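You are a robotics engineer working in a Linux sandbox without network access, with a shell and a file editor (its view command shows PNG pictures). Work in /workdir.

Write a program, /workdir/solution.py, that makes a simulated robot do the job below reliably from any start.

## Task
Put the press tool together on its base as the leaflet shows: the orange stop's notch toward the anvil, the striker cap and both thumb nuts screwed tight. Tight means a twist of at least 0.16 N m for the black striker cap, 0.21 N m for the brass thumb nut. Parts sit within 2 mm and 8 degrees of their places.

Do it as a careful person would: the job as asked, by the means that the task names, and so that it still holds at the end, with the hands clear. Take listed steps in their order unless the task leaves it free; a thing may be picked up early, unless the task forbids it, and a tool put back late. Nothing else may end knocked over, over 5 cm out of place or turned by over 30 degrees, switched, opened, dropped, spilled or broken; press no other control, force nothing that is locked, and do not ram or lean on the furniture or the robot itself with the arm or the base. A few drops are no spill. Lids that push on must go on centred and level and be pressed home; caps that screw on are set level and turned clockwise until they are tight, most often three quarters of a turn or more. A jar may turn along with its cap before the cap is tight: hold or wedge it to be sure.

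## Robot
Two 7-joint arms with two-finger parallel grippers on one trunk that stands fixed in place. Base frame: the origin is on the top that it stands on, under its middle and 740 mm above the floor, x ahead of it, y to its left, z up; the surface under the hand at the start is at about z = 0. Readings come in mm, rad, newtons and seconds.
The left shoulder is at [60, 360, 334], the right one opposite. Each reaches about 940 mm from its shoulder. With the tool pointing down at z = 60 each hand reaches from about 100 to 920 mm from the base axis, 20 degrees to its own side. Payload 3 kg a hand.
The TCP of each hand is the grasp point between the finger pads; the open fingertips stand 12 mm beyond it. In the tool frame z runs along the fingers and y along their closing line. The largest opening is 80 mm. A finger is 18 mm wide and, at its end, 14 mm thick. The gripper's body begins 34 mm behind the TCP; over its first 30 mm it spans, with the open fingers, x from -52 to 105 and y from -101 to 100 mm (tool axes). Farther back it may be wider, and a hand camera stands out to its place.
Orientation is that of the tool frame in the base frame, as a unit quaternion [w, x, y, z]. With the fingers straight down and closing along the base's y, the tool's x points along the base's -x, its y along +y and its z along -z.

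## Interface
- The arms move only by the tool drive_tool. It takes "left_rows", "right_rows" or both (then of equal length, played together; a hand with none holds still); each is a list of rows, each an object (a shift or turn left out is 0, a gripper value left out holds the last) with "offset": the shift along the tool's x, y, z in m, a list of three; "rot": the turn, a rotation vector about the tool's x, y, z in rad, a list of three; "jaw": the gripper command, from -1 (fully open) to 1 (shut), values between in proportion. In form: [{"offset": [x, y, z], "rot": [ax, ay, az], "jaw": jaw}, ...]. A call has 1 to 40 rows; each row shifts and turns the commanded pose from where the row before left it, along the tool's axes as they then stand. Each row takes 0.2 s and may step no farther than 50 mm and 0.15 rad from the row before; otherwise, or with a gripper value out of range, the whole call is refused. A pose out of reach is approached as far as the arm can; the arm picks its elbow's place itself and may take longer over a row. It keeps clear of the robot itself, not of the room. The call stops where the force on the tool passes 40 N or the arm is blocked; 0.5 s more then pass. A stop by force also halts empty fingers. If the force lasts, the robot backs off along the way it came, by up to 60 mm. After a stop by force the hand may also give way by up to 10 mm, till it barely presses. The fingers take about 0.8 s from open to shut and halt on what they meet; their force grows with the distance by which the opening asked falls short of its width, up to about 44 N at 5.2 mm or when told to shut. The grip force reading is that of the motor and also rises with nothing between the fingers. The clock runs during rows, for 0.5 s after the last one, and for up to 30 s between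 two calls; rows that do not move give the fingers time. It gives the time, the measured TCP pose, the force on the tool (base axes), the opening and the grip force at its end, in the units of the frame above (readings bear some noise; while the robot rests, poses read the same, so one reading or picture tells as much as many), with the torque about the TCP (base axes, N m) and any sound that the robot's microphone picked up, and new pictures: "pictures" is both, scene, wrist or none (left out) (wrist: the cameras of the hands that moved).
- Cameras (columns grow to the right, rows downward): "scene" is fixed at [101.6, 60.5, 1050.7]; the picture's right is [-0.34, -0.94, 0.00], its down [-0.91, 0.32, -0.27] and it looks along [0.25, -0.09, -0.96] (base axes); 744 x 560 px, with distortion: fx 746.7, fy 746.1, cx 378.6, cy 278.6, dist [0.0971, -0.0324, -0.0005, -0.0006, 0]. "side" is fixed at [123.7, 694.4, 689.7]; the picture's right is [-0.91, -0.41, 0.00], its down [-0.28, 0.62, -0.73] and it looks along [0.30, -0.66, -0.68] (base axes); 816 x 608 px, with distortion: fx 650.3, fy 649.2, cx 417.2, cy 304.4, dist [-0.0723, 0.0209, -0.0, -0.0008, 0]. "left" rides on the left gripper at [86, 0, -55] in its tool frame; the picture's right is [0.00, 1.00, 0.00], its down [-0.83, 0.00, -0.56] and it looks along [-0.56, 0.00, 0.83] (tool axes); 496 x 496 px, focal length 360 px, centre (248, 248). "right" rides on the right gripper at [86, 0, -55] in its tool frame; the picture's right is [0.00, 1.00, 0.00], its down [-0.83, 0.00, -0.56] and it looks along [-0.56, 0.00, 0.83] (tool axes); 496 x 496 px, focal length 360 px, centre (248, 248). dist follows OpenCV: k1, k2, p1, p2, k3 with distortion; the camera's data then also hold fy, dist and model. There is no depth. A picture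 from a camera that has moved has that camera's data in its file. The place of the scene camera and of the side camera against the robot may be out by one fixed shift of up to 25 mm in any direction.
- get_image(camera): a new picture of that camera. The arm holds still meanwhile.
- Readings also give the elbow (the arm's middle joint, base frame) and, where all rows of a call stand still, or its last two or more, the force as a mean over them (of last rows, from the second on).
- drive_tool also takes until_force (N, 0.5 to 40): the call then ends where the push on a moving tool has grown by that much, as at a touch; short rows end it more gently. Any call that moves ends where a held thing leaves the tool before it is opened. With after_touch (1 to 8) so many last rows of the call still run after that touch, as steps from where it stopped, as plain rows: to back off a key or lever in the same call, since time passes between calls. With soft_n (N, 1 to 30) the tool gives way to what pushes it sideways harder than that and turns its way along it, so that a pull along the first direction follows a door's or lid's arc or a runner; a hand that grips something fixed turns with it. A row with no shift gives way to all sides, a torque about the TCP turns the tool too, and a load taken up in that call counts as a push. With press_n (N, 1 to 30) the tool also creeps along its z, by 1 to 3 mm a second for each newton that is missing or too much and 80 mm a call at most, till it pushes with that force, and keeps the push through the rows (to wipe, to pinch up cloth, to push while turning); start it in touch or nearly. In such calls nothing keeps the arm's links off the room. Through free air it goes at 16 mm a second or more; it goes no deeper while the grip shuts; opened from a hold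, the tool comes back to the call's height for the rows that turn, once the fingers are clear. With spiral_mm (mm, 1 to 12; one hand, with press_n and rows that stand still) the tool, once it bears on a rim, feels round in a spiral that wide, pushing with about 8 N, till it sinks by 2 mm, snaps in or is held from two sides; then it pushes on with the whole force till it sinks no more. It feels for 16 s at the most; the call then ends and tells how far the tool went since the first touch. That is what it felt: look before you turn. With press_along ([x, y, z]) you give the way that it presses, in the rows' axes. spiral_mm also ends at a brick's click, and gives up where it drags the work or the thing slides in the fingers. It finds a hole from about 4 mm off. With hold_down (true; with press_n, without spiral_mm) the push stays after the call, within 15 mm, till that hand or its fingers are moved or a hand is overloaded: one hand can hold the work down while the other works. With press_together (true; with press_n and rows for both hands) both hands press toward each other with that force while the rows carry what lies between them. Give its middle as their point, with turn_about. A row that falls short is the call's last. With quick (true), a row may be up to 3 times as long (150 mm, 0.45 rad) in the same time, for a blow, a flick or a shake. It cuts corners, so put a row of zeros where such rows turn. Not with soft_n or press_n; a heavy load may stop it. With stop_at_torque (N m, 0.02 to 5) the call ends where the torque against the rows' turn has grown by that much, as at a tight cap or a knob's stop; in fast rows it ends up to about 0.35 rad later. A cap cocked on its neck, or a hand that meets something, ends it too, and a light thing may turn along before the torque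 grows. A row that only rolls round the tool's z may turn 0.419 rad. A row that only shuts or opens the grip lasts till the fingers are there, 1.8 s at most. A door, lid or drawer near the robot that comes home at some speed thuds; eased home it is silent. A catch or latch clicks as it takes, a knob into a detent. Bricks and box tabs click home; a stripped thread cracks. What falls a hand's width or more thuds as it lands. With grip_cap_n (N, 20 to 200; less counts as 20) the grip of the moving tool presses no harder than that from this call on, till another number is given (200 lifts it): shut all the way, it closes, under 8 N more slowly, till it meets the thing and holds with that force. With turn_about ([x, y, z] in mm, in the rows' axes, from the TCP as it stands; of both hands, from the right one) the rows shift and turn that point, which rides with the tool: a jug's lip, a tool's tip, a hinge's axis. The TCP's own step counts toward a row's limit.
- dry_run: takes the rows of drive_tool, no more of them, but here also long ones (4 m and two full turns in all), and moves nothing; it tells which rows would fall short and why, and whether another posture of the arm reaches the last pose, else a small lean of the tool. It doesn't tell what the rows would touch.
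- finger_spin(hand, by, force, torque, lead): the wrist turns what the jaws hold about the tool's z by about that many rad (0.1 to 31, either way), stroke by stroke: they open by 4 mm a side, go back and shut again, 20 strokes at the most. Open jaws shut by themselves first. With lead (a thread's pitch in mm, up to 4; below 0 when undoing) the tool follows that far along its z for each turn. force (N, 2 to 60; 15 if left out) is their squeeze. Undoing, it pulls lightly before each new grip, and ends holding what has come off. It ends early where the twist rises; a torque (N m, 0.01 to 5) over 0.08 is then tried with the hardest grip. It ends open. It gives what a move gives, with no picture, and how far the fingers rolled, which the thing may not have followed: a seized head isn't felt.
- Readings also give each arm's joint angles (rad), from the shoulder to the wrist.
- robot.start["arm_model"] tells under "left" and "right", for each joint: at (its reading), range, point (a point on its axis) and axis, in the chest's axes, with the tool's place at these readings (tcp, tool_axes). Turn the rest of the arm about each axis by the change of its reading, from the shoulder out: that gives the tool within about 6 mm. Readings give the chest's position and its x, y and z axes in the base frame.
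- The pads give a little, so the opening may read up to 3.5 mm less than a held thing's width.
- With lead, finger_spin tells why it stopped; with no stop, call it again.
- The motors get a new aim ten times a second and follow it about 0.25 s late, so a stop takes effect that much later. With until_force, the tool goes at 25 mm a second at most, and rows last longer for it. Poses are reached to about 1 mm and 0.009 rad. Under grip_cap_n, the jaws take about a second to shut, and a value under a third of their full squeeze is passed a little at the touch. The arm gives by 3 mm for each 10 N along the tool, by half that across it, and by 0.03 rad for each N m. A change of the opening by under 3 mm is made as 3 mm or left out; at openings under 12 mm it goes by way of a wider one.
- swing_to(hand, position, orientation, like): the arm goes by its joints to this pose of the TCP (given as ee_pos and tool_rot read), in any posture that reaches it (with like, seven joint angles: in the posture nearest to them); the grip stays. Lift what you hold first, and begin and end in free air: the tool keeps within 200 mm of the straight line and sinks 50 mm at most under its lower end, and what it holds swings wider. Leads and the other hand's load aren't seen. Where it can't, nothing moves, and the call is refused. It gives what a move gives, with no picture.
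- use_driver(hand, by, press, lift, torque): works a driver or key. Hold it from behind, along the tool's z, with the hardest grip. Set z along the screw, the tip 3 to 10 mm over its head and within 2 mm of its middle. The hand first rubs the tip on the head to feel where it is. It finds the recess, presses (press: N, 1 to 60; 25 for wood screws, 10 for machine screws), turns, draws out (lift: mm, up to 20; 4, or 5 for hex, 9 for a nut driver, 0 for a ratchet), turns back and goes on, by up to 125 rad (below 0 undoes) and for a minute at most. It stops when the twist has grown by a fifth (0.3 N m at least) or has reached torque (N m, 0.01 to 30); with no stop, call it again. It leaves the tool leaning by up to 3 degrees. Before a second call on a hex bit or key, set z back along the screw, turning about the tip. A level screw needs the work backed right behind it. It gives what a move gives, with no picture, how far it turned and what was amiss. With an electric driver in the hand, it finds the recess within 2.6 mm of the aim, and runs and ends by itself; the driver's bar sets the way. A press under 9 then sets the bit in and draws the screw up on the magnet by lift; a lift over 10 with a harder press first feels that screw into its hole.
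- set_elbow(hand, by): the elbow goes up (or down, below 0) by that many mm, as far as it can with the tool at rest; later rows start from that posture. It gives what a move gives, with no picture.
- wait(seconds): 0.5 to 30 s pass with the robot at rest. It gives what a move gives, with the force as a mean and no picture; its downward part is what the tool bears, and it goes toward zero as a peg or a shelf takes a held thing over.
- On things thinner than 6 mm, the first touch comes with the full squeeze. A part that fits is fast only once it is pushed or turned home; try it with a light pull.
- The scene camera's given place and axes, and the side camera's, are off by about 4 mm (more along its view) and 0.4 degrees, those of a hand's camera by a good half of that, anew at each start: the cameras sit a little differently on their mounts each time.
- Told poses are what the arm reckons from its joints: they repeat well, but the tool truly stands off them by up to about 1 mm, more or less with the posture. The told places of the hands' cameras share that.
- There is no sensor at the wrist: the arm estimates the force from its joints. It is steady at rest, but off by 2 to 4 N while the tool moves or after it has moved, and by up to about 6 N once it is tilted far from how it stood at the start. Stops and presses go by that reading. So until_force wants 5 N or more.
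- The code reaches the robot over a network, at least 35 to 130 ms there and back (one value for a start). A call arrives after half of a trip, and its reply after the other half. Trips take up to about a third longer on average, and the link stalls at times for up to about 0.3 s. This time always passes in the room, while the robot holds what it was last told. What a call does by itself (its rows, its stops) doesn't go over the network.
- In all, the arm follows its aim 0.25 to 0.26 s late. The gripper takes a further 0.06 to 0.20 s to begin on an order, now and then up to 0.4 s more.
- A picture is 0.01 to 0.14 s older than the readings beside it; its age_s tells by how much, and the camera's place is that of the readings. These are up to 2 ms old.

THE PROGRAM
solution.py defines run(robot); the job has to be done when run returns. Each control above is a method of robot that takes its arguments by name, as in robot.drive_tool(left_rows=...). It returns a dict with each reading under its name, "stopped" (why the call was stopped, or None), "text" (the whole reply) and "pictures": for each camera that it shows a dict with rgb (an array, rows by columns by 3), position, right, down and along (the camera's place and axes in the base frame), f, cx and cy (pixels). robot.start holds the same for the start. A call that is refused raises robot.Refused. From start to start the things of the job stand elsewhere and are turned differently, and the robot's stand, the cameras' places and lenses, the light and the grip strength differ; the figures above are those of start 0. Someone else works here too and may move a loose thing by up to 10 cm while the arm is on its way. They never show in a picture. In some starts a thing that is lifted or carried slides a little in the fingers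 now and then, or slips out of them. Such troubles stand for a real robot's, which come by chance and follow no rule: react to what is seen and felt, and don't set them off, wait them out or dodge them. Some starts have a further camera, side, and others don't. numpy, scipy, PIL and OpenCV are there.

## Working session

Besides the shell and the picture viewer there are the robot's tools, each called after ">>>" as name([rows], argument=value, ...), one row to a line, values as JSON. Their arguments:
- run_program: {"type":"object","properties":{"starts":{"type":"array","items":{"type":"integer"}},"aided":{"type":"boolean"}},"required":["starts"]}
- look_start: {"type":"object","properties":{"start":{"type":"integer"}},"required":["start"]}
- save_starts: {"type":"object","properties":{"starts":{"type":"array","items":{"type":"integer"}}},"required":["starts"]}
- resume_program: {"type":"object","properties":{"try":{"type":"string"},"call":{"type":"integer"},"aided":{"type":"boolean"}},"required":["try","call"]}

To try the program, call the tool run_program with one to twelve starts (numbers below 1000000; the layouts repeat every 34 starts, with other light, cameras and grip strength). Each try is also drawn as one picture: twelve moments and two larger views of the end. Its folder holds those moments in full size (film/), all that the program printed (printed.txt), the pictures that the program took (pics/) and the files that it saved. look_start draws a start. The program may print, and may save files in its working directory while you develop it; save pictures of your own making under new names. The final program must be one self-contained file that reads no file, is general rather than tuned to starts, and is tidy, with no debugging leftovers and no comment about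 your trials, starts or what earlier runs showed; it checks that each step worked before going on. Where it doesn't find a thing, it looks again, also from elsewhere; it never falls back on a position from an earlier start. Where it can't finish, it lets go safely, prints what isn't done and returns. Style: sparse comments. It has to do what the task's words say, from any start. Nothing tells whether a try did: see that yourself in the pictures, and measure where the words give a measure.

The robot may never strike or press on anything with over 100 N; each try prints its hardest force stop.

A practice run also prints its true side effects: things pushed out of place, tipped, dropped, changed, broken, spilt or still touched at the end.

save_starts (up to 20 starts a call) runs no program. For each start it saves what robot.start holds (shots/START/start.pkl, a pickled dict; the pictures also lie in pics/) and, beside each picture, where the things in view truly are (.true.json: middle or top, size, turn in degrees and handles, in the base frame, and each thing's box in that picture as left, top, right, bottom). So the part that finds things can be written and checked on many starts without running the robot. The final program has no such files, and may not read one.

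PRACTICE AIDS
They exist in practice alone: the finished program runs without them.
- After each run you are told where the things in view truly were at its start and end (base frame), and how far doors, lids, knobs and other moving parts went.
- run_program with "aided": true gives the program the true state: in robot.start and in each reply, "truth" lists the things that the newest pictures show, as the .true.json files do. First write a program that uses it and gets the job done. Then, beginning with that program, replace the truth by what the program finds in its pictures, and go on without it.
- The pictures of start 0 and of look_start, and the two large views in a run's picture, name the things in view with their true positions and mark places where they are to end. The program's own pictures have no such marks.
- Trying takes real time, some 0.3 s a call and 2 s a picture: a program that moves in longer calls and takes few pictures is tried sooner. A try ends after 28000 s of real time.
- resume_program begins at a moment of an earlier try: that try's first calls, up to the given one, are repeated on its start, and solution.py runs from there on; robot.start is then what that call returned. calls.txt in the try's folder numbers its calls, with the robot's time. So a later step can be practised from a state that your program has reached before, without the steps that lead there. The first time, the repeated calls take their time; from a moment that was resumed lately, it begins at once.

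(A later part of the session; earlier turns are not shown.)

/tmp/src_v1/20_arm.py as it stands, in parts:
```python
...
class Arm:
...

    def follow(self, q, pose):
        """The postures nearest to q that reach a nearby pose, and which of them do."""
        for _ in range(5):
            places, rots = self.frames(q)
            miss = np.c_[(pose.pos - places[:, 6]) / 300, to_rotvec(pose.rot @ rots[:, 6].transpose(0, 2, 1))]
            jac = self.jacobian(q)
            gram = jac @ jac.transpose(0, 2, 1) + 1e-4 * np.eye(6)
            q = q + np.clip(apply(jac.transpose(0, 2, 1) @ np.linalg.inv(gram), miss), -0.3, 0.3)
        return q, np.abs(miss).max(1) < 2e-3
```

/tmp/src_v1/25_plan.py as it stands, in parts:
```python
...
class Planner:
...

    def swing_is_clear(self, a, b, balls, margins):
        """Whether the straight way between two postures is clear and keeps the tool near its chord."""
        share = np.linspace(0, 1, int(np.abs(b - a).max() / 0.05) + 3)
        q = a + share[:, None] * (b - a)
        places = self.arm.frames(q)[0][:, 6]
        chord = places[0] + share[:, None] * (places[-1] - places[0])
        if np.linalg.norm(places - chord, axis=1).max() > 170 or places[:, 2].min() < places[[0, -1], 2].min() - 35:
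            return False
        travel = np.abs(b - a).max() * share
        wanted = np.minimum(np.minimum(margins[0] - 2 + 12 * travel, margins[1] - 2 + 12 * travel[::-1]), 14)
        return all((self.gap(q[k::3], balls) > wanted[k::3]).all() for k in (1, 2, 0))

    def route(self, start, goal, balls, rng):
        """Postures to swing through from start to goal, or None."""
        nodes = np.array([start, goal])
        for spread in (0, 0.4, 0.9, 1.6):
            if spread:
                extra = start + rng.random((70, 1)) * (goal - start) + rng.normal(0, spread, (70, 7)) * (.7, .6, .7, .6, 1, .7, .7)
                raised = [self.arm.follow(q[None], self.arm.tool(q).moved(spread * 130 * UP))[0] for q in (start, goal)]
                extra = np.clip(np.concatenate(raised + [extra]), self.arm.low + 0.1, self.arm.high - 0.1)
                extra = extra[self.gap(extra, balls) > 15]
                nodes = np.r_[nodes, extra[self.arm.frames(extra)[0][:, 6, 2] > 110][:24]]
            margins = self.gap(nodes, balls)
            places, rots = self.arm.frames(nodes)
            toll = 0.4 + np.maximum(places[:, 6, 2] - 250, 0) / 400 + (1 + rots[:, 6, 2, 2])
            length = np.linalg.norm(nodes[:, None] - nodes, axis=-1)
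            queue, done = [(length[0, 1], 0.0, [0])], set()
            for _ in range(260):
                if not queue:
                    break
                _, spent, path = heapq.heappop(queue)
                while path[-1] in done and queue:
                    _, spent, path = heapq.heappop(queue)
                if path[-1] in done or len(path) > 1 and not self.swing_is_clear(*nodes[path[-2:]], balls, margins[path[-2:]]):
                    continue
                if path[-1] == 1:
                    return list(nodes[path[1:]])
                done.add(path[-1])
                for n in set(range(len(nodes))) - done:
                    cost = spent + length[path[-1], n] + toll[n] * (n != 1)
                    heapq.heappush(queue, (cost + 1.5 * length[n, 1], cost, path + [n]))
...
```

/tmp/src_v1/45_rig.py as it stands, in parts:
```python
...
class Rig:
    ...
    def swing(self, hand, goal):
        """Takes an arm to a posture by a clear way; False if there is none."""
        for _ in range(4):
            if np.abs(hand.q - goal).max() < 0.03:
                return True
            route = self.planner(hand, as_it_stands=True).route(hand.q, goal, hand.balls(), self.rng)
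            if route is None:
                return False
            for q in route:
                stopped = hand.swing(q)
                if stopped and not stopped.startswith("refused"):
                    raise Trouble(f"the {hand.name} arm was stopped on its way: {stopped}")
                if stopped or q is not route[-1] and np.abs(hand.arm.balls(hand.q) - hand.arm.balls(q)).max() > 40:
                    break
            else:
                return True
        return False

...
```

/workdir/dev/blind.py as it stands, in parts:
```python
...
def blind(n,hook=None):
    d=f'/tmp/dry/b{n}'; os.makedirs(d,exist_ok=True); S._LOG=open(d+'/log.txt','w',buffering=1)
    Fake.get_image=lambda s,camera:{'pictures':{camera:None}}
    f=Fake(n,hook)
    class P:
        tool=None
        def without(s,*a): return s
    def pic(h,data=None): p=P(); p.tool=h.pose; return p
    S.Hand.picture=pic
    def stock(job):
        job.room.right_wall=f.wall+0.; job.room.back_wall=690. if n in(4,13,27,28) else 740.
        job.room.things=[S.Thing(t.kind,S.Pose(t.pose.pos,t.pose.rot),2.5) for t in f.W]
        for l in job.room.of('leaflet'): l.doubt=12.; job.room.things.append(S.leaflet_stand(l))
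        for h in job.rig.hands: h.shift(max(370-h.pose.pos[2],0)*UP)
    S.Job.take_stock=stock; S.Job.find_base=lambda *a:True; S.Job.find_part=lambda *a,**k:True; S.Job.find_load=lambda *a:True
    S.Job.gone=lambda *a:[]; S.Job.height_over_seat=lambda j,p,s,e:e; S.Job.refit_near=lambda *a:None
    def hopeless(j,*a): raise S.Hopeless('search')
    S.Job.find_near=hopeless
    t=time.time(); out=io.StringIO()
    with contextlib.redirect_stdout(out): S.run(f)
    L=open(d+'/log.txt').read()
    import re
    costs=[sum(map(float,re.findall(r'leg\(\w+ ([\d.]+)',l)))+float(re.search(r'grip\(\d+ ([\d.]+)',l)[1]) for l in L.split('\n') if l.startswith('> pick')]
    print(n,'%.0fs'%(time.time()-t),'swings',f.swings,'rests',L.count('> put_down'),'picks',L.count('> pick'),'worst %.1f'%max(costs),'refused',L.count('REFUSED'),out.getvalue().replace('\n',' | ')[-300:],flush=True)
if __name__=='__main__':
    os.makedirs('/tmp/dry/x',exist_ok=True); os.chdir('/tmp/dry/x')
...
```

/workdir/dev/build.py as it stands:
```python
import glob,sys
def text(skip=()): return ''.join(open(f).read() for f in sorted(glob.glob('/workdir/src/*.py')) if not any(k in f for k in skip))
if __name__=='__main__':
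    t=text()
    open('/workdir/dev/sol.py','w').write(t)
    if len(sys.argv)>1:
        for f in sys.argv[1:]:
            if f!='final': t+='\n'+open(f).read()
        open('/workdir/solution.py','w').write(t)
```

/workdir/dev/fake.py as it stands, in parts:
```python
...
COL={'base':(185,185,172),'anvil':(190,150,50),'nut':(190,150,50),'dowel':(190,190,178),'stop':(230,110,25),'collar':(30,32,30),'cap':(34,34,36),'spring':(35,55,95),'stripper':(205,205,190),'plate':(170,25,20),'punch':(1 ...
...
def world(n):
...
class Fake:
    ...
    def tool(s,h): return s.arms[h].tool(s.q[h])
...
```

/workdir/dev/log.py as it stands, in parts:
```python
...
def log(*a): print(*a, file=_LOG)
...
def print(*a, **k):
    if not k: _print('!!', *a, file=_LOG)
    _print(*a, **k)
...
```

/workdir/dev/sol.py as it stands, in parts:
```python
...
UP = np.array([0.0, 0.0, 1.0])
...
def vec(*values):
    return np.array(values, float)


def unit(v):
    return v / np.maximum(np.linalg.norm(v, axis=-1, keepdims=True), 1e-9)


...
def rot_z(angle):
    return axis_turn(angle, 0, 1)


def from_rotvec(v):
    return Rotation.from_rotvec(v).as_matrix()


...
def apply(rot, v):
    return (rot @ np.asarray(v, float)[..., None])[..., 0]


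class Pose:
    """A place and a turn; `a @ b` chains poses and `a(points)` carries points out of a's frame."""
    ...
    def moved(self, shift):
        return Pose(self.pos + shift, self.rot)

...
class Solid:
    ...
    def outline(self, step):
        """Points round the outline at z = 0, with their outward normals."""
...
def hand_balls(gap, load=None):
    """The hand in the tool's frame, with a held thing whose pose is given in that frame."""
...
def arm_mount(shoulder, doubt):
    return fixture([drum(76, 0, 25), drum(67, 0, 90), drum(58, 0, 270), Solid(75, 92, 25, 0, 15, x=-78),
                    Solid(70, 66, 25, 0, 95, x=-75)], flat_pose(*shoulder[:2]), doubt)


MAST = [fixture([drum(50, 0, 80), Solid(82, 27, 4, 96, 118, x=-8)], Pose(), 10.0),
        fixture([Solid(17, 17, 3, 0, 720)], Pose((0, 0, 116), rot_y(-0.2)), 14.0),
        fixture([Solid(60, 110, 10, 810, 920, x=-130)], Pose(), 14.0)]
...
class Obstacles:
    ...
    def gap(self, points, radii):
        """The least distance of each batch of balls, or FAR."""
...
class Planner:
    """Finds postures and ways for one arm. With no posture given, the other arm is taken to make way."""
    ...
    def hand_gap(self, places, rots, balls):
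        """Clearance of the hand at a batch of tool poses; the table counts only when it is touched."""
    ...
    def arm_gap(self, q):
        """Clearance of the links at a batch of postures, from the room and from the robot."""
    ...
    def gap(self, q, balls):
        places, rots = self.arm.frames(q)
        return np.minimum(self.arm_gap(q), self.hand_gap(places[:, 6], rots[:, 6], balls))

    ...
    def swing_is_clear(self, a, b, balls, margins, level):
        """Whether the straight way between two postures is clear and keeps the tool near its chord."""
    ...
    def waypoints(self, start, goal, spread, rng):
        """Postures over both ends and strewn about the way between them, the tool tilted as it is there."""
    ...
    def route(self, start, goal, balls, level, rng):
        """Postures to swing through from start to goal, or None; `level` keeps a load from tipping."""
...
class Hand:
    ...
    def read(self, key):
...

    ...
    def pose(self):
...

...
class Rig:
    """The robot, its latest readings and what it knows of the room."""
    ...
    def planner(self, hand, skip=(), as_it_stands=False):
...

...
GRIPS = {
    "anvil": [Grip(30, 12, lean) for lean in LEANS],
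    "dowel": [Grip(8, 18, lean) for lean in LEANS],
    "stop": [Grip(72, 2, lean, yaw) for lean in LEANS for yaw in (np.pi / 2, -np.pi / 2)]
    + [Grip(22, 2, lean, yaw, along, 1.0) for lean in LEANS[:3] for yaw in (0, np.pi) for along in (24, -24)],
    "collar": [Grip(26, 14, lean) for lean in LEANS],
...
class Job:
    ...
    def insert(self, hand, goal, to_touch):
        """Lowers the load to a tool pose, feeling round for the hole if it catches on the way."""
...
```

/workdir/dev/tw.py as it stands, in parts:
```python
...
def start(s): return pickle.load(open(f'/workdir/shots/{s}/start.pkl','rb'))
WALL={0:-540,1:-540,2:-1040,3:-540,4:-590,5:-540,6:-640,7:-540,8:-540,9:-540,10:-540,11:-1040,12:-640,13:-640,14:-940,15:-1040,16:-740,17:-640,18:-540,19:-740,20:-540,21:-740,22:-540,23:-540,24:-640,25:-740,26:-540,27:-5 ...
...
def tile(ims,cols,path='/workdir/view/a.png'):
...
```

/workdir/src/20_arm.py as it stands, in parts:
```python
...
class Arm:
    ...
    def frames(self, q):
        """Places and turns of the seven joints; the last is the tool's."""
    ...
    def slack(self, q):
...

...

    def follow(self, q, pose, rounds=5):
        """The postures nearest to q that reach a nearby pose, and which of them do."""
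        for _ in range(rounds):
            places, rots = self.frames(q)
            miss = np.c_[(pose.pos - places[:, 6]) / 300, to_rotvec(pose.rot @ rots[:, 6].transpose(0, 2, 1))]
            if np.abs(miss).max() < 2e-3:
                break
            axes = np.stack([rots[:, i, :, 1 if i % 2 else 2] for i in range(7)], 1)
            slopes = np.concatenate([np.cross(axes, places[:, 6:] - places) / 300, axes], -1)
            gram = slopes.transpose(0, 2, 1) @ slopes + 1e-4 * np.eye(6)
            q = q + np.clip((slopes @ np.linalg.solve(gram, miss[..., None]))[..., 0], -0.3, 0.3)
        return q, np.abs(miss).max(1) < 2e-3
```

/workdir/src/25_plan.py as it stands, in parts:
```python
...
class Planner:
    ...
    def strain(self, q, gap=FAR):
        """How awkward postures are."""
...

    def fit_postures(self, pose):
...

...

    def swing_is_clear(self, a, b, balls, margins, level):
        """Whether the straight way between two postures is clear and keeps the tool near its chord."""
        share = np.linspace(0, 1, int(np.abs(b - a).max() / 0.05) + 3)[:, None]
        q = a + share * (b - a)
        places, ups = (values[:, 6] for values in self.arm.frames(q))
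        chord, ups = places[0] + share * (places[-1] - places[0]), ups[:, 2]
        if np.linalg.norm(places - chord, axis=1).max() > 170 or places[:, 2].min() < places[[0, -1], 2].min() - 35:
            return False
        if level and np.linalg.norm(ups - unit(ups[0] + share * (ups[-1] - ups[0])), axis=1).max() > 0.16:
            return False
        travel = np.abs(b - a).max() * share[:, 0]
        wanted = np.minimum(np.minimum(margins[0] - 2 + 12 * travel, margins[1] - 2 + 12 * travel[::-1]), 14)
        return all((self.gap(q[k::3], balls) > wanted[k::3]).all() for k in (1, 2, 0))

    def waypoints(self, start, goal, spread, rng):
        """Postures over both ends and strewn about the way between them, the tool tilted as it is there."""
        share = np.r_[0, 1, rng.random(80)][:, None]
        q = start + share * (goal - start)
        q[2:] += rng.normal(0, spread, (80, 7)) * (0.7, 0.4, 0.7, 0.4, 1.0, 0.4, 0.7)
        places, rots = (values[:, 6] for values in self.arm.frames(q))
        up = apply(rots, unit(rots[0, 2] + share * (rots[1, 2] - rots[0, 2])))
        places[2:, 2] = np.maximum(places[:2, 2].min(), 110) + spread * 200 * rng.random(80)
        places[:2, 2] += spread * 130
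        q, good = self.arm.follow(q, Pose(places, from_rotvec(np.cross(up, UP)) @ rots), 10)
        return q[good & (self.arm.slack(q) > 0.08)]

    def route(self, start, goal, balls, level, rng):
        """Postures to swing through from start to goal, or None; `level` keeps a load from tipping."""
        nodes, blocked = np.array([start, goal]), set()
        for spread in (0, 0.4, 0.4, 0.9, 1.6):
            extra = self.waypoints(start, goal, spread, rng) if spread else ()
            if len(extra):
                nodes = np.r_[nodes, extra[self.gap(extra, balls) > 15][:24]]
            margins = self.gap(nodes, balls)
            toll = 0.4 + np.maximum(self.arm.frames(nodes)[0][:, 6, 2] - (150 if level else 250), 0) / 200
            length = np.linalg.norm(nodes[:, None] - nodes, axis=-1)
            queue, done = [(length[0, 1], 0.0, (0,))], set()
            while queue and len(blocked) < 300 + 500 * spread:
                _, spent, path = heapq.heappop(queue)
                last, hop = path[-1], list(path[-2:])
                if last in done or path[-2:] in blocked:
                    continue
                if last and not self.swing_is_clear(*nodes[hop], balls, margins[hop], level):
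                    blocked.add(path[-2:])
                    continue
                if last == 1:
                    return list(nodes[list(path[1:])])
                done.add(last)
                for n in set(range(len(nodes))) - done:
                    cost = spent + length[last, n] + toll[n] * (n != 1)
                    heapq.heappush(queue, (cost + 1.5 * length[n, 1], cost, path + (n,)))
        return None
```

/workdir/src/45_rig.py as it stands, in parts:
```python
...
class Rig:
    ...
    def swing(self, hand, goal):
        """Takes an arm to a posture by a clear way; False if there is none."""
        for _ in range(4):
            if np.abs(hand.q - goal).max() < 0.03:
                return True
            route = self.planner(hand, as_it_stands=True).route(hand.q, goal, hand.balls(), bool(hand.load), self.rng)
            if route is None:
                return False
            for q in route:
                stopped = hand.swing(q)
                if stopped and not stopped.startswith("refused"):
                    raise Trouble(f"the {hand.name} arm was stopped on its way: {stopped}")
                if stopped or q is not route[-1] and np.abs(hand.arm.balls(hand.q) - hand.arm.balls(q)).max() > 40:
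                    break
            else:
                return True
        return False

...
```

```bash
cd /workdir; cat >> dev/log.py <<'E'
_route = Planner.route
def _route2(self, start, goal, balls, level, rng):
    t = _tm.process_time(); r = _route(self, start, goal, balls, level, rng)
    if r is None:
        q = np.array([start, goal]); pl, ro = self.arm.frames(q)
        log('< NO ROUTE', start.round(2).tolist(), goal.round(2).tolist(), pl[:, 6].round().tolist(), 'arm', self.arm_gap(q), 'hand', self.hand_gap(pl[:, 6], ro[:, 6], balls), level, '%.1fs' % (_tm.process_time() - t))
    return r
Planner.route = _route2
E
sed -i 's/    S.Job.find_near=hopeless/    S.Job.find_near=S.Job.find_lost=hopeless/' dev/blind.py
python3 dev/build.py dev/log.py; export OMP_NUM_THREADS=1; (timeout 570 python3 dev/blind.py 1 7 8 12 17 23 > /tmp/b0.txt 2>&1) & (timeout 570 python3 dev/blind.py 2 11 18 20 21 28 > /tmp/b1.txt 2>&1); wait; for n in 1 7 8 12 17 23 2 11 18 20 21 28; do echo == $n; grep -B3 -m1 "NO ROUTE" /tmp/dry/b$n/log.txt | grep -v "^  #" | cut -c1-260; done
```

```text
== 1
> deliver right seat:cap
< NO ROUTE [0.92, 0.22, -1.11, 2.83, -2.4, -0.29, -0.36] [1.25, 0.14, 0.06, 2.42, -0.02, 0.59, -0.35] [[275.0, -351.0, 77.0], [187.0, 117.0, 154.0]] arm [27.8 40. ] hand [40.  19.6] True 0.4s
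== 7
< direct_pick -> [leg(left 6.1 gap 52) grip(30 2.3 askew 0.0) leg(left 2.4 gap 38)] 4.8s
> pick <anvil [180.  76.   0.]> leg(left 6.1 gap 52) grip(30 2.3 askew 0.0) leg(left 2.4 gap 38)
< NO ROUTE [-0.35, 0.21, -0.09, 1.7, 0.02, 1.23, -0.44] [-0.52, 0.14, -0.47, 2.97, -2.66, 0.78, 0.05] [[629.0, 102.0, 370.0], [180.0, 76.0, 55.0]] arm [40.   8.6] hand [40.   4.4] False 6.2s
== 8
> deliver right seat:cap
< NO ROUTE [0.32, 0.3, 0.68, 2.59, 2.6, -0.37, -0.29] [1.22, 0.16, 0.05, 2.39, -0.01, 0.59, -0.41] [[243.0, -151.0, 77.0], [209.0, 120.0, 154.0]] arm [40. 40.] hand [40.  19.6] True 0.3s
== 12
> deliver right seat:stop
< NO ROUTE [1.22, 0.33, 0.16, 2.36, 0.02, 0.75, -2.94] [2.22, 0.24, -0.82, 2.71, 2.49, -0.06, -1.71] [[132.0, 82.0, 75.0], [209.0, -92.0, 82.0]] arm [28.5 31.5] hand [35.1 14.2] True 6.2s
== 17
> deliver left seat:stripper
< NO ROUTE [-0.85, 0.2, 0.54, 2.84, 2.49, -0.17, 2.05] [-0.99, 0.12, -0.0, 2.44, 0.0, 0.58, 1.47] [[232.0, 254.0, 55.0], [326.0, -48.0, 153.0]] arm [40. 40.] hand [ 2.6 40. ] True 0.3s
== 23
> deliver left seat:plate
< NO ROUTE [-1.98, 0.19, 1.05, 2.85, 2.45, -0.25, -0.65] [-0.62, 0.08, 0.03, 2.5, -0.0, 0.56, 0.89] [[142.0, 172.0, 74.0], [449.0, 97.0, 154.0]] arm [22.1 40. ] hand [ 7. 40.] True 0.3s
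== 2
> deliver right seat:collar
< NO ROUTE [0.15, 0.25, -0.53, 2.76, -2.74, -0.49, -0.18] [-0.09, -0.33, -0.01, 2.86, 0.02, 0.91, -3.1] [[218.0, -381.0, 87.0], [345.0, -386.0, 168.0]] arm [40. 40.] hand [27.4 17.7] True 0.2s
== 11
< direct_pick -> [leg(right 1.1 gap 52) grip(30 2.3 askew 0.0) leg(right 2.1 gap 38)] 2.0s
> pick <anvil [ 240. -387.    0.]> leg(right 3.8 gap 52) grip(30 0.0 askew 0.0) leg(right 2.6 gap 44)
< NO ROUTE [-1.53, -0.42, -0.02, 2.4, -0.01, 1.16, -1.54] [-0.03, 0.17, -0.34, 2.87, -2.63, -0.12, -0.54] [[69.0, -779.0, 370.0], [240.0, -387.0, 52.0]] arm [40. 40.] hand [40.  15.5] False 3.1s
== 18
> deliver left seat:stop
> put_down left
< direct_pick -> [leg(right 0.6 gap 44) grip(22 2.5 askew 0.0) leg(right 3.6 gap 30)] 2.7s
< NO ROUTE [-0.43, 0.15, -1.01, 2.98, -2.32, 0.15, 3.21] [-0.13, 0.25, -0.04, 2.78, 2.23, -0.35, -0.33] [[93.0, 160.0, 44.0], [243.0, 203.0, 75.0]] arm [11.7 40. ] hand [ 8.  28.8] True 4.3s
== 20
> put_down left
< direct_pick -> [leg(left 1.4 gap 68) grip(46 0.0 askew 0.0) leg(left 0.8 gap 54)] 0.1s
< NO ROUTE [0.04, 0.31, -0.57, 2.56, -2.07, -0.33, -0.14] [0.02, 0.06, -0.01, 2.85, 0.01, 0.31, -1.56] [[407.0, 273.0, 80.0], [404.0, 365.0, 77.0]] arm [40. 40.] hand [40. 40.] True 0.5s
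== 21
> deliver left seat:stripper
< NO ROUTE [-0.03, 0.31, -0.82, 2.58, -2.56, -0.42, 0.36] [-0.55, 0.05, -0.64, 2.56, 0.05, 0.54, -0.44] [[277.0, 179.0, 87.0], [227.0, -59.0, 153.0]] arm [40. 40.] hand [40. 40.] True 0.3s
== 28
< direct_pick -> [leg(left 3.7 gap 44) grip(22 2.5 askew 0.0) leg(left 3.5 gap 30)] 1.2s
> pick <stop [145. 216.   0.]> leg(left 3.7 gap 44) grip(22 2.5 askew 0.0) leg(left 3.5 gap 30)
< NO ROUTE [-0.88, 0.11, 0.03, 2.83, -0.02, 0.2, -1.84] [-0.61, 0.31, -0.62, 2.77, -2.69, -0.46, -0.38] [[300.0, 89.0, 72.0], [141.0, 229.0, 75.0]] arm [40. 40.] hand [ 8.2 22.5] False 2.3s
```

```bash
cd /workdir; cat > /tmp/q.py <<'E'
import sys; sys.path.insert(0,'/workdir/dev')
from fake import *
f=Fake(8); rig=Rig(f); rig.room.right_wall=-540.; rig.room.things=[t for t in f.W if t.kind in('base','leaflet')]
h=rig.hands[1]; pl=rig.planner(h)
a,b=vec(0.32, 0.3, 0.68, 2.59, 2.6, -0.37, -0.29),vec(1.22, 0.16, 0.05, 2.39, -0.01, 0.59, -0.41)
balls=hand_balls(38); rng=np.random.default_rng(0)
W=pl.waypoints(a,b,.4,rng); g=pl.gap(W,balls); print(len(W),(g>15).sum())
for w in W[:20]: print(w,h.arm.tool(w).pos.round(),pl.swing_is_clear(a,w,balls,[40,40],True),pl.swing_is_clear(w,b,balls,[40,19],True))
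print(pl.route(a,b,balls,True,rng))
E
python3 /tmp/q.py
```

```text
52 35
[ 1.22  0.05  0.05  2.37 -0.    0.72 -0.42] [208. 120. 205.] False True
[ 1.43  0.28 -0.23  2.35  0.14  0.51 -0.03] [251. 120. 116.] False True
[ 0.98 -0.01 -0.64  2.5  -0.01  0.65 -0.24] [ 499. -203.  188.] False True
[ 1.3  -0.12 -0.16  2.92 -0.03  0.35  0.47] [199. -53. 116.] False False
[ 1.59  0.38 -0.28  2.02  0.17  0.74  0.03] [208. 229. 173.] False False
[ 1.3   0.41 -0.34  2.06  0.23  0.68  0.53] [394. 134. 148.] False True
[ 0.96 -0.05  0.76  2.79  0.1   0.38  0.07] [ 13.  17. 120.] False False
[ 1.35  0.26  0.13  2.3  -0.06  0.59 -0.36] [104. 169. 139.] False False
[ 0.94  0.15 -0.02  2.45  0.01  0.54 -0.26] [354.  27. 140.] False True
[ 1.35  0.36  0.22  2.17 -0.13  0.61  0.53] [ 57. 207. 134.] False False
[ 0.84  0.21 -0.68  2.27  0.2   0.71  0.12] [ 587. -278.  187.] False False
[ 0.56  0.08  0.46  2.4  -0.05  0.67 -0.51] [318.  63. 186.] False True
[ 1.07  0.44 -0.07  2.11  0.06  0.54  0.66] [379. 138. 112.] False False
[ 1.71  0.41 -0.43  2.2   0.36  0.54  0.98] [231. 178. 115.] False False
[ 2.08  0.25 -0.28  2.43  0.17  0.45  0.97] [-43. 127. 112.] False False
[ 1.33  0.36 -0.19  2.08  0.11  0.7  -1.21] [304. 176. 156.] False True
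[ 0.89 -0.31 -0.03  2.88  0.01  0.58  0.48] [283. -97. 174.] False True
[ 1.43  0.22 -0.48  2.39  0.2   0.55  0.86] [357.  45. 137.] False True
[ 1.01  0.16 -0.24  2.34  0.07  0.64 -0.64] [430.  -2. 168.] False True
[ 1.02 -0.21 -0.02  2.88 -0.    0.47 -0.34] [249. -64. 148.] False True
None
```

```bash
cd /workdir; python3 - <<'E'
p='src/25_plan.py'; s=open(p).read()
a=s.index('    def waypoints('); b=s.index('    def route(')
s=s[:a]+'''    def waypoints(self, start, goal, spread, rng):
        """Postures over both ends and strewn about the way between them, the tool tilted as it is there."""
        a, b = self.arm.tool(start), self.arm.tool(goal)
        found = [self.arm.follow(q[None], tool.moved(spread * 130 * UP))[0] for q, tool in ((start, a), (goal, b))]
        for share in np.clip(rng.uniform(-0.3, 1.3, 10), 0, 1):
            rot = self.arm.tool(start + share * (goal - start)).rot
            up = rot @ unit(a.rot[2] + share * (b.rot[2] - a.rot[2]))
            place = a.pos + share * (b.pos - a.pos) + spread * rng.normal(0, 120, 3)
            place[2] = max(min(a.pos[2], b.pos[2]), 110) + spread * rng.uniform(0, 160)
            q = self.fit_postures(Pose(place, rot_z(spread * rng.normal()) @ from_rotvec(np.cross(up, UP)) @ rot))
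            q = q[(q[:, 4] - start[4]) * (q[:, 4] - goal[4]) < 1.0]
            q = q[np.argsort(self.strain(q))]
            found.append(q[np.unique(np.round(q[:, 4] / 0.6), return_index=True)[1]])
        q = np.concatenate(found)
        return q[self.arm.slack(q) > 0.04]

'''+s[b:]
s=s.replace("extra[self.gap(extra, balls) > 15][:24]]","extra[self.gap(extra, balls) > 10]]")
open(p,'w').write(s)
E
python3 dev/build.py dev/log.py; python3 /tmp/q.py
```

```text
35 15
[ 1.22  0.05  0.05  2.37 -0.    0.72 -0.42] [208. 120. 205.] False True
[ 0.33  0.15  0.88  2.64 -0.3   0.4   1.09] [188.  46. 112.] False False
[ 1.22  0.09  0.04  2.65 -0.01  0.39  0.88] [188.  46. 112.] False False
[ 2.24  0.16 -0.91  2.64  0.32  0.41  0.64] [188.  46. 112.] False False
[-0.43 -0.51  1.84  2.58  0.93  0.62  0.22] [188.  46. 112.] False False
[-0.21  0.21  1.35  2.64  2.69 -0.5  -1.04] [ 202. -142.  129.] True False
[-0.15  0.18  1.27  2.63  2.76 -0.48 -1.13] [ 202. -142.  129.] True False
[ 0.97 -0.3   0.04  2.96  0.02  0.49  1.99] [235. -86. 151.] False True
[ 0.03 -0.59  1.18  2.89  0.89  0.72  1.39] [235. -86. 151.] False True
[-0.23 -1.47  1.48  2.82  1.44  1.51  1.09] [235. -86. 151.] False False
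[ 0.32  0.2   1.02  2.46 -0.3   0.6  -0.2 ] [160. 110. 156.] False True
[ 1.3   0.1   0.06  2.46 -0.01  0.57 -0.41] [160. 110. 156.] False True
[ 2.43  0.21 -1.04  2.45  0.33  0.6  -0.65] [160. 110. 156.] False True
[-0.36 -0.64  1.75  2.4   0.91  0.85 -1.04] [160. 110. 156.] False False
[-0.05  0.21  1.24  2.46 -0.34  0.64 -0.83] [225.  89. 170.] False True
[ 1.17  0.06  0.05  2.47 -0.    0.61 -1.07] [225.  89. 170.] False True
[-0.67 -0.21  1.91  2.46  0.33  0.64 -1.31] [225.  89. 170.] False True
[-0.45 -0.67  1.68  2.4   0.91  0.9  -1.7 ] [225.  89. 170.] False False
[ 0.52  0.21  0.8   2.49 -0.31  0.51  0.73] [159. 103. 132.] False False
[ 1.29  0.14  0.07  2.5  -0.01  0.49  0.52] [159. 103. 132.] False False
None
```

```bash
cd /workdir; python3 - <<'E'
p='src/25_plan.py'; s=open(p).read()
a=s.index('    def swing_is_clear(')
s=s[:a]+'''    def swing_is_clear(self, a, b, balls, margins):
        """Whether the straight way between two postures is clear and keeps the tool near its chord."""
        share = np.linspace(0, 1, int(np.abs(b - a).max() / 0.05) + 3)
        q = a + share[:, None] * (b - a)
        places = self.arm.frames(q)[0][:, 6]
        chord = places[0] + share[:, None] * (places[-1] - places[0])
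        if np.linalg.norm(places - chord, axis=1).max() > 170 or places[:, 2].min() < places[[0, -1], 2].min() - 35:
            return False
        travel = np.abs(b - a).max() * share
        wanted = np.minimum(np.minimum(margins[0] - 2 + 12 * travel, margins[1] - 2 + 12 * travel[::-1]), 14)
        return all((self.gap(q[k::3], balls) > wanted[k::3]).all() for k in (1, 2, 0))

    def waypoints(self, start, goal, spread, rng):
        """Postures over both ends and strewn about the way between them, half of them tilted like the ends."""
        share = np.r_[0, 1, np.clip(rng.uniform(-0.1, 1.1, 60), 0, 1)][:, None]
        q = start + share * (goal - start)
        q[2:] += rng.normal(0, spread, (60, 7)) * (0.7, 0.5, 0.7, 0.5, 1.0, 0.6, 0.7)
        places, rots = (values[:, 6] for values in self.arm.frames(q))
        up = apply(rots, unit(rots[0, 2] + share * (rots[1, 2] - rots[0, 2])))
        places[2:, 2] = np.maximum(places[:2, 2].min(), 110) + spread * 200 * rng.random(60)
        places[:2, 2] += spread * 130
        tidy = self.arm.follow(q, Pose(places, from_rotvec(np.cross(up, UP)) @ rots))[0]
        q = np.r_[tidy[:2], rng.permutation(np.r_[tidy[2:32], q[32:]])]
        q = np.clip(q, self.arm.low + 0.07, self.arm.high - 0.07)
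        return q[self.arm.frames(q)[0][:, 6, 2] > 70]

    def route(self, start, goal, balls, rng):
        """Postures to swing through from start to goal, or None."""
        nodes, blocked = np.array([start, goal]), set()
        for spread in (0, 0.4, 0.25, 0.9, 1.6):
            if spread:
                extra = self.waypoints(start, goal, spread, rng)
                nodes = np.r_[nodes, extra[self.gap(extra, balls) > 10][:26]]
            margins = self.gap(nodes, balls)
            places, rots = (values[:, 6] for values in self.arm.frames(nodes))
            toll = 0.4 + np.maximum(places[:, 2] - max(places[:2, 2].max(), 150), 0) / 200
            toll += 2 * np.linalg.norm(rots[:, None, 2] - rots[:2, 2], axis=-1).min(1)
            length = np.linalg.norm(nodes[:, None] - nodes, axis=-1)
            queue, done, budget = [(length[0, 1], 0.0, (0,))], set(), len(blocked) + 200
            while queue and len(blocked) < budget:
                _, spent, path = heapq.heappop(queue)
                last, hop = path[-1], list(path[-2:])
                if last in done or path[-2:] in blocked:
                    continue
                if last and not self.swing_is_clear(*nodes[hop], balls, margins[hop]):
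                    blocked.add(path[-2:])
                    continue
                if last == 1:
                    return list(nodes[list(path[1:])])
                done.add(last)
                for n in set(range(len(nodes))) - done:
                    cost = spent + length[last, n] + toll[n] * (n != 1)
                    heapq.heappush(queue, (cost + 1.5 * length[n, 1], cost, path + (n,)))
        return None
'''
open(p,'w').write(s)

p='src/20_arm.py'; s=open(p).read()
s=s.replace("def follow(self, q, pose, rounds=5):","def follow(self, q, pose):").replace("for _ in range(rounds):","for _ in range(5):")
s+='''
    def hops(self, a, b):
        """Cuts the straight way between two postures into parts along which the tool's tilt changes evenly."""
        share = np.linspace(0, 1, 9)[:, None]
        ups = self.frames(a + share * (b - a))[1][:, 6, 2]
        if np.linalg.norm(ups - unit(ups[0] + share * (ups[-1] - ups[0])), axis=1).max() < 0.14:
            return [b]
        return self.hops(a, (a + b) / 2) + self.hops((a + b) / 2, b)
'''
open(p,'w').write(s)

p='src/45_rig.py'; s=open(p).read()
s=s.replace('''hand.balls(), bool(hand.load), self.rng)
            if route is None:
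                return False
''','''hand.balls(), self.rng)
            if route is None:
                return False
            if hand.load:
                route = [q for a, b in zip([hand.q] + route, route) for q in hand.arm.hops(a, b)]
''')
open(p,'w').write(s)
p='dev/log.py'; s=open(p).read()
s=s.replace("balls, level, rng","balls, rng").replace("balls), level, ","balls), ")
open(p,'w').write(s)
E
python3 dev/build.py dev/log.py; export OMP_NUM_THREADS=1; (timeout 570 python3 dev/blind.py 1 7 8 12 17 23 19 25 27 29 > /tmp/b0.txt 2>&1) & (timeout 570 python3 dev/blind.py 2 11 18 20 21 28 30 31 32 33 > /tmp/b1.txt 2>&1); wait;  cat /tmp/b0.txt /tmp/b1.txt | sort -n | cut -c1-330
```

```text
1 38s swings 68 rests 0 picks 14 worst 5.4 refused 0 The press tool is together. | 
2 38s swings 69 rests 1 picks 14 worst 6.4 refused 0 Giving up: search | Not done: nut | 
7 31s swings 30 rests 0 picks 7 worst 10.8 refused 0 the left arm finds no clear way; trying again | the left arm finds no clear way; trying again | Giving up: search | Not done: stripper, spring, spring, plate, punch, cap, nut, nut | 
8 33s swings 57 rests 0 picks 14 worst 5.1 refused 0 The press tool is together. | 
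11 48s swings 68 rests 1 picks 15 worst 6.6 refused 0 The press tool is together. | 
12 35s swings 78 rests 1 picks 15 worst 8.0 refused 0 The press tool is together. | 
17 32s swings 67 rests 0 picks 14 worst 6.6 refused 0 The press tool is together. | 
18 36s swings 76 rests 1 picks 15 worst 12.4 refused 0 The press tool is together. | 
19 43s swings 79 rests 1 picks 15 worst 6.9 refused 0 The press tool is together. | 
20 31s swings 64 rests 1 picks 15 worst 7.6 refused 0 The press tool is together. | 
21 46s swings 59 rests 0 picks 13 worst 6.3 refused 0 Giving up: search | Not done: nut | 
23 42s swings 62 rests 1 picks 14 worst 6.3 refused 0 Giving up: search | Not done: nut | 
25 44s swings 78 rests 1 picks 15 worst 6.9 refused 0 The press tool is together. | 
27 50s swings 80 rests 0 picks 15 worst 8.8 refused 0 the right arm finds no clear way; trying again | The press tool is together. | 
28 34s swings 60 rests 0 picks 14 worst 9.7 refused 0 The press tool is together. | 
29 36s swings 67 rests 0 picks 14 worst 6.3 refused 0 The press tool is together. | 
30 32s swings 60 rests 0 picks 13 worst 5.6 refused 0 Giving up: search | Not done: nut | 
31 75s swings 11 rests 4 picks 4 worst 9.0 refused 0 ft arm finds no clear way; trying again | the left arm finds no clear way; trying again | the left arm finds no clear way; trying again | Giving up: the anvil could not be put in its place | Not done: anvil, dowel, dowel, stop, collar, collar, stripper, spring, spring, plate, 
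32 18s swings 22 rests 4 picks 8 worst 5.4 refused 0 the stop is not in the fingers; trying again | Giving up: search | Not done: stop, collar, collar, stripper, spring, spring, plate, punch, cap, nut, nut | 
33 31s swings 63 rests 0 picks 14 worst 5.1 refused 0 The press tool is together. | 
```

```bash
cd /workdir; cat > dev/top.py <<'E'
import sys; sys.path.insert(0,'/workdir/dev')
from fake import *
def top(W,n,wall,k=.62):
    im=np.full((int(800*k),int(1100*k),3),(120,150,130),np.uint8)
    y0=520 if wall>-600 else 480
    px=lambda p:np.int32(np.c_[(y0-p[:,1])*k,(720-p[:,0])*k]*16)
    for t in [arm_mount((60,360),0),arm_mount((60,-360),0),MAST[0]]+sorted(W,key=lambda t:t.pose.pos[2]):
        for so in t.shape.solids:
            c=COL.get(t.kind,(230,230,230))[::-1]; u=px(t.pose(so.outline(3.)[0]+so.z1*UP)); cv2.fillConvexPoly(im,u,c,cv2.LINE_AA,4); cv2.polylines(im,[u],True,(0,0,0),1,cv2.LINE_AA,4)
    cv2.line(im,*px(np.array([[0,wall],[720,wall]]))//16,(0,0,255)); cv2.putText(im,str(n),(5,20),0,.7,(0,0,255),2)
    return im
if __name__=='__main__':
    ns=list(map(int,sys.argv[1:])); ims=[]
    for n in ns:
        W=world(n); ims.append(top(W,n,WALL[n])); print(n,[k for k in GRIPS if sum(t.kind==k for t in W)<(2 if k in('nut','dowel','collar','spring') else 1)],[(t.kind,t.pose.pos.round().tolist(),round(np.degrees(t.pose.tilt))) for t in W if t.kind in('stripper','plate')])
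    tile(ims,3)
E
python3 dev/top.py 4 7 10 13 14 16 22 5 15 31 32 2; python3 dev/top.py 21 23 30 | cut -c1-30;  python3 dev/top.py 4 7 10 13 14 16 22 5 15 31 32 2 >/dev/null
```

```text
4 [] [('stripper', [221.0, 298.0, 14.0], 0), ('plate', [133.0, 148.0, 0.0], 0)]
7 [] [('stripper', [234.0, 315.0, 14.0], 0), ('plate', [382.0, 294.0, 14.0], 0)]
10 [] [('stripper', [229.0, 374.0, 14.0], 0), ('plate', [423.0, 314.0, 0.0], 0)]
13 [] [('stripper', [236.0, 290.0, 14.0], 0), ('plate', [127.0, 93.0, 0.0], 0)]
14 [] [('stripper', [369.0, -5.0, 14.0], 0), ('plate', [205.0, -330.0, 0.0], 0)]
16 [] [('stripper', [224.0, 193.0, 14.0], 0), ('plate', [465.0, -72.0, 0.0], 0)]
22 [] [('stripper', [298.0, 300.0, 14.0], 0), ('plate', [417.0, 364.0, 8.0], 19)]
5 [] [('stripper', [261.0, 383.0, 14.0], 0), ('plate', [462.0, 129.0, 0.0], 0)]
15 [] [('stripper', [190.0, -212.0, 14.0], 0), ('plate', [281.0, -122.0, 13.0], 10)]
31 [] [('stripper', [206.0, 227.0, 14.0], 0), ('plate', [389.0, 277.0, 0.0], 0)]
32 [] [('stripper', [237.0, 208.0, 14.0], 0), ('plate', [371.0, 178.0, 14.0], 0)]
2 [] [('stripper', [237.0, -140.0, 14.0], 0), ('plate', [411.0, -269.0, 8.0], 6)]
21 [] [('stripper', [278.0, 18
23 [] [('stripper', [294.0, 29
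30 ['nut'] [('stripper', [270.
```

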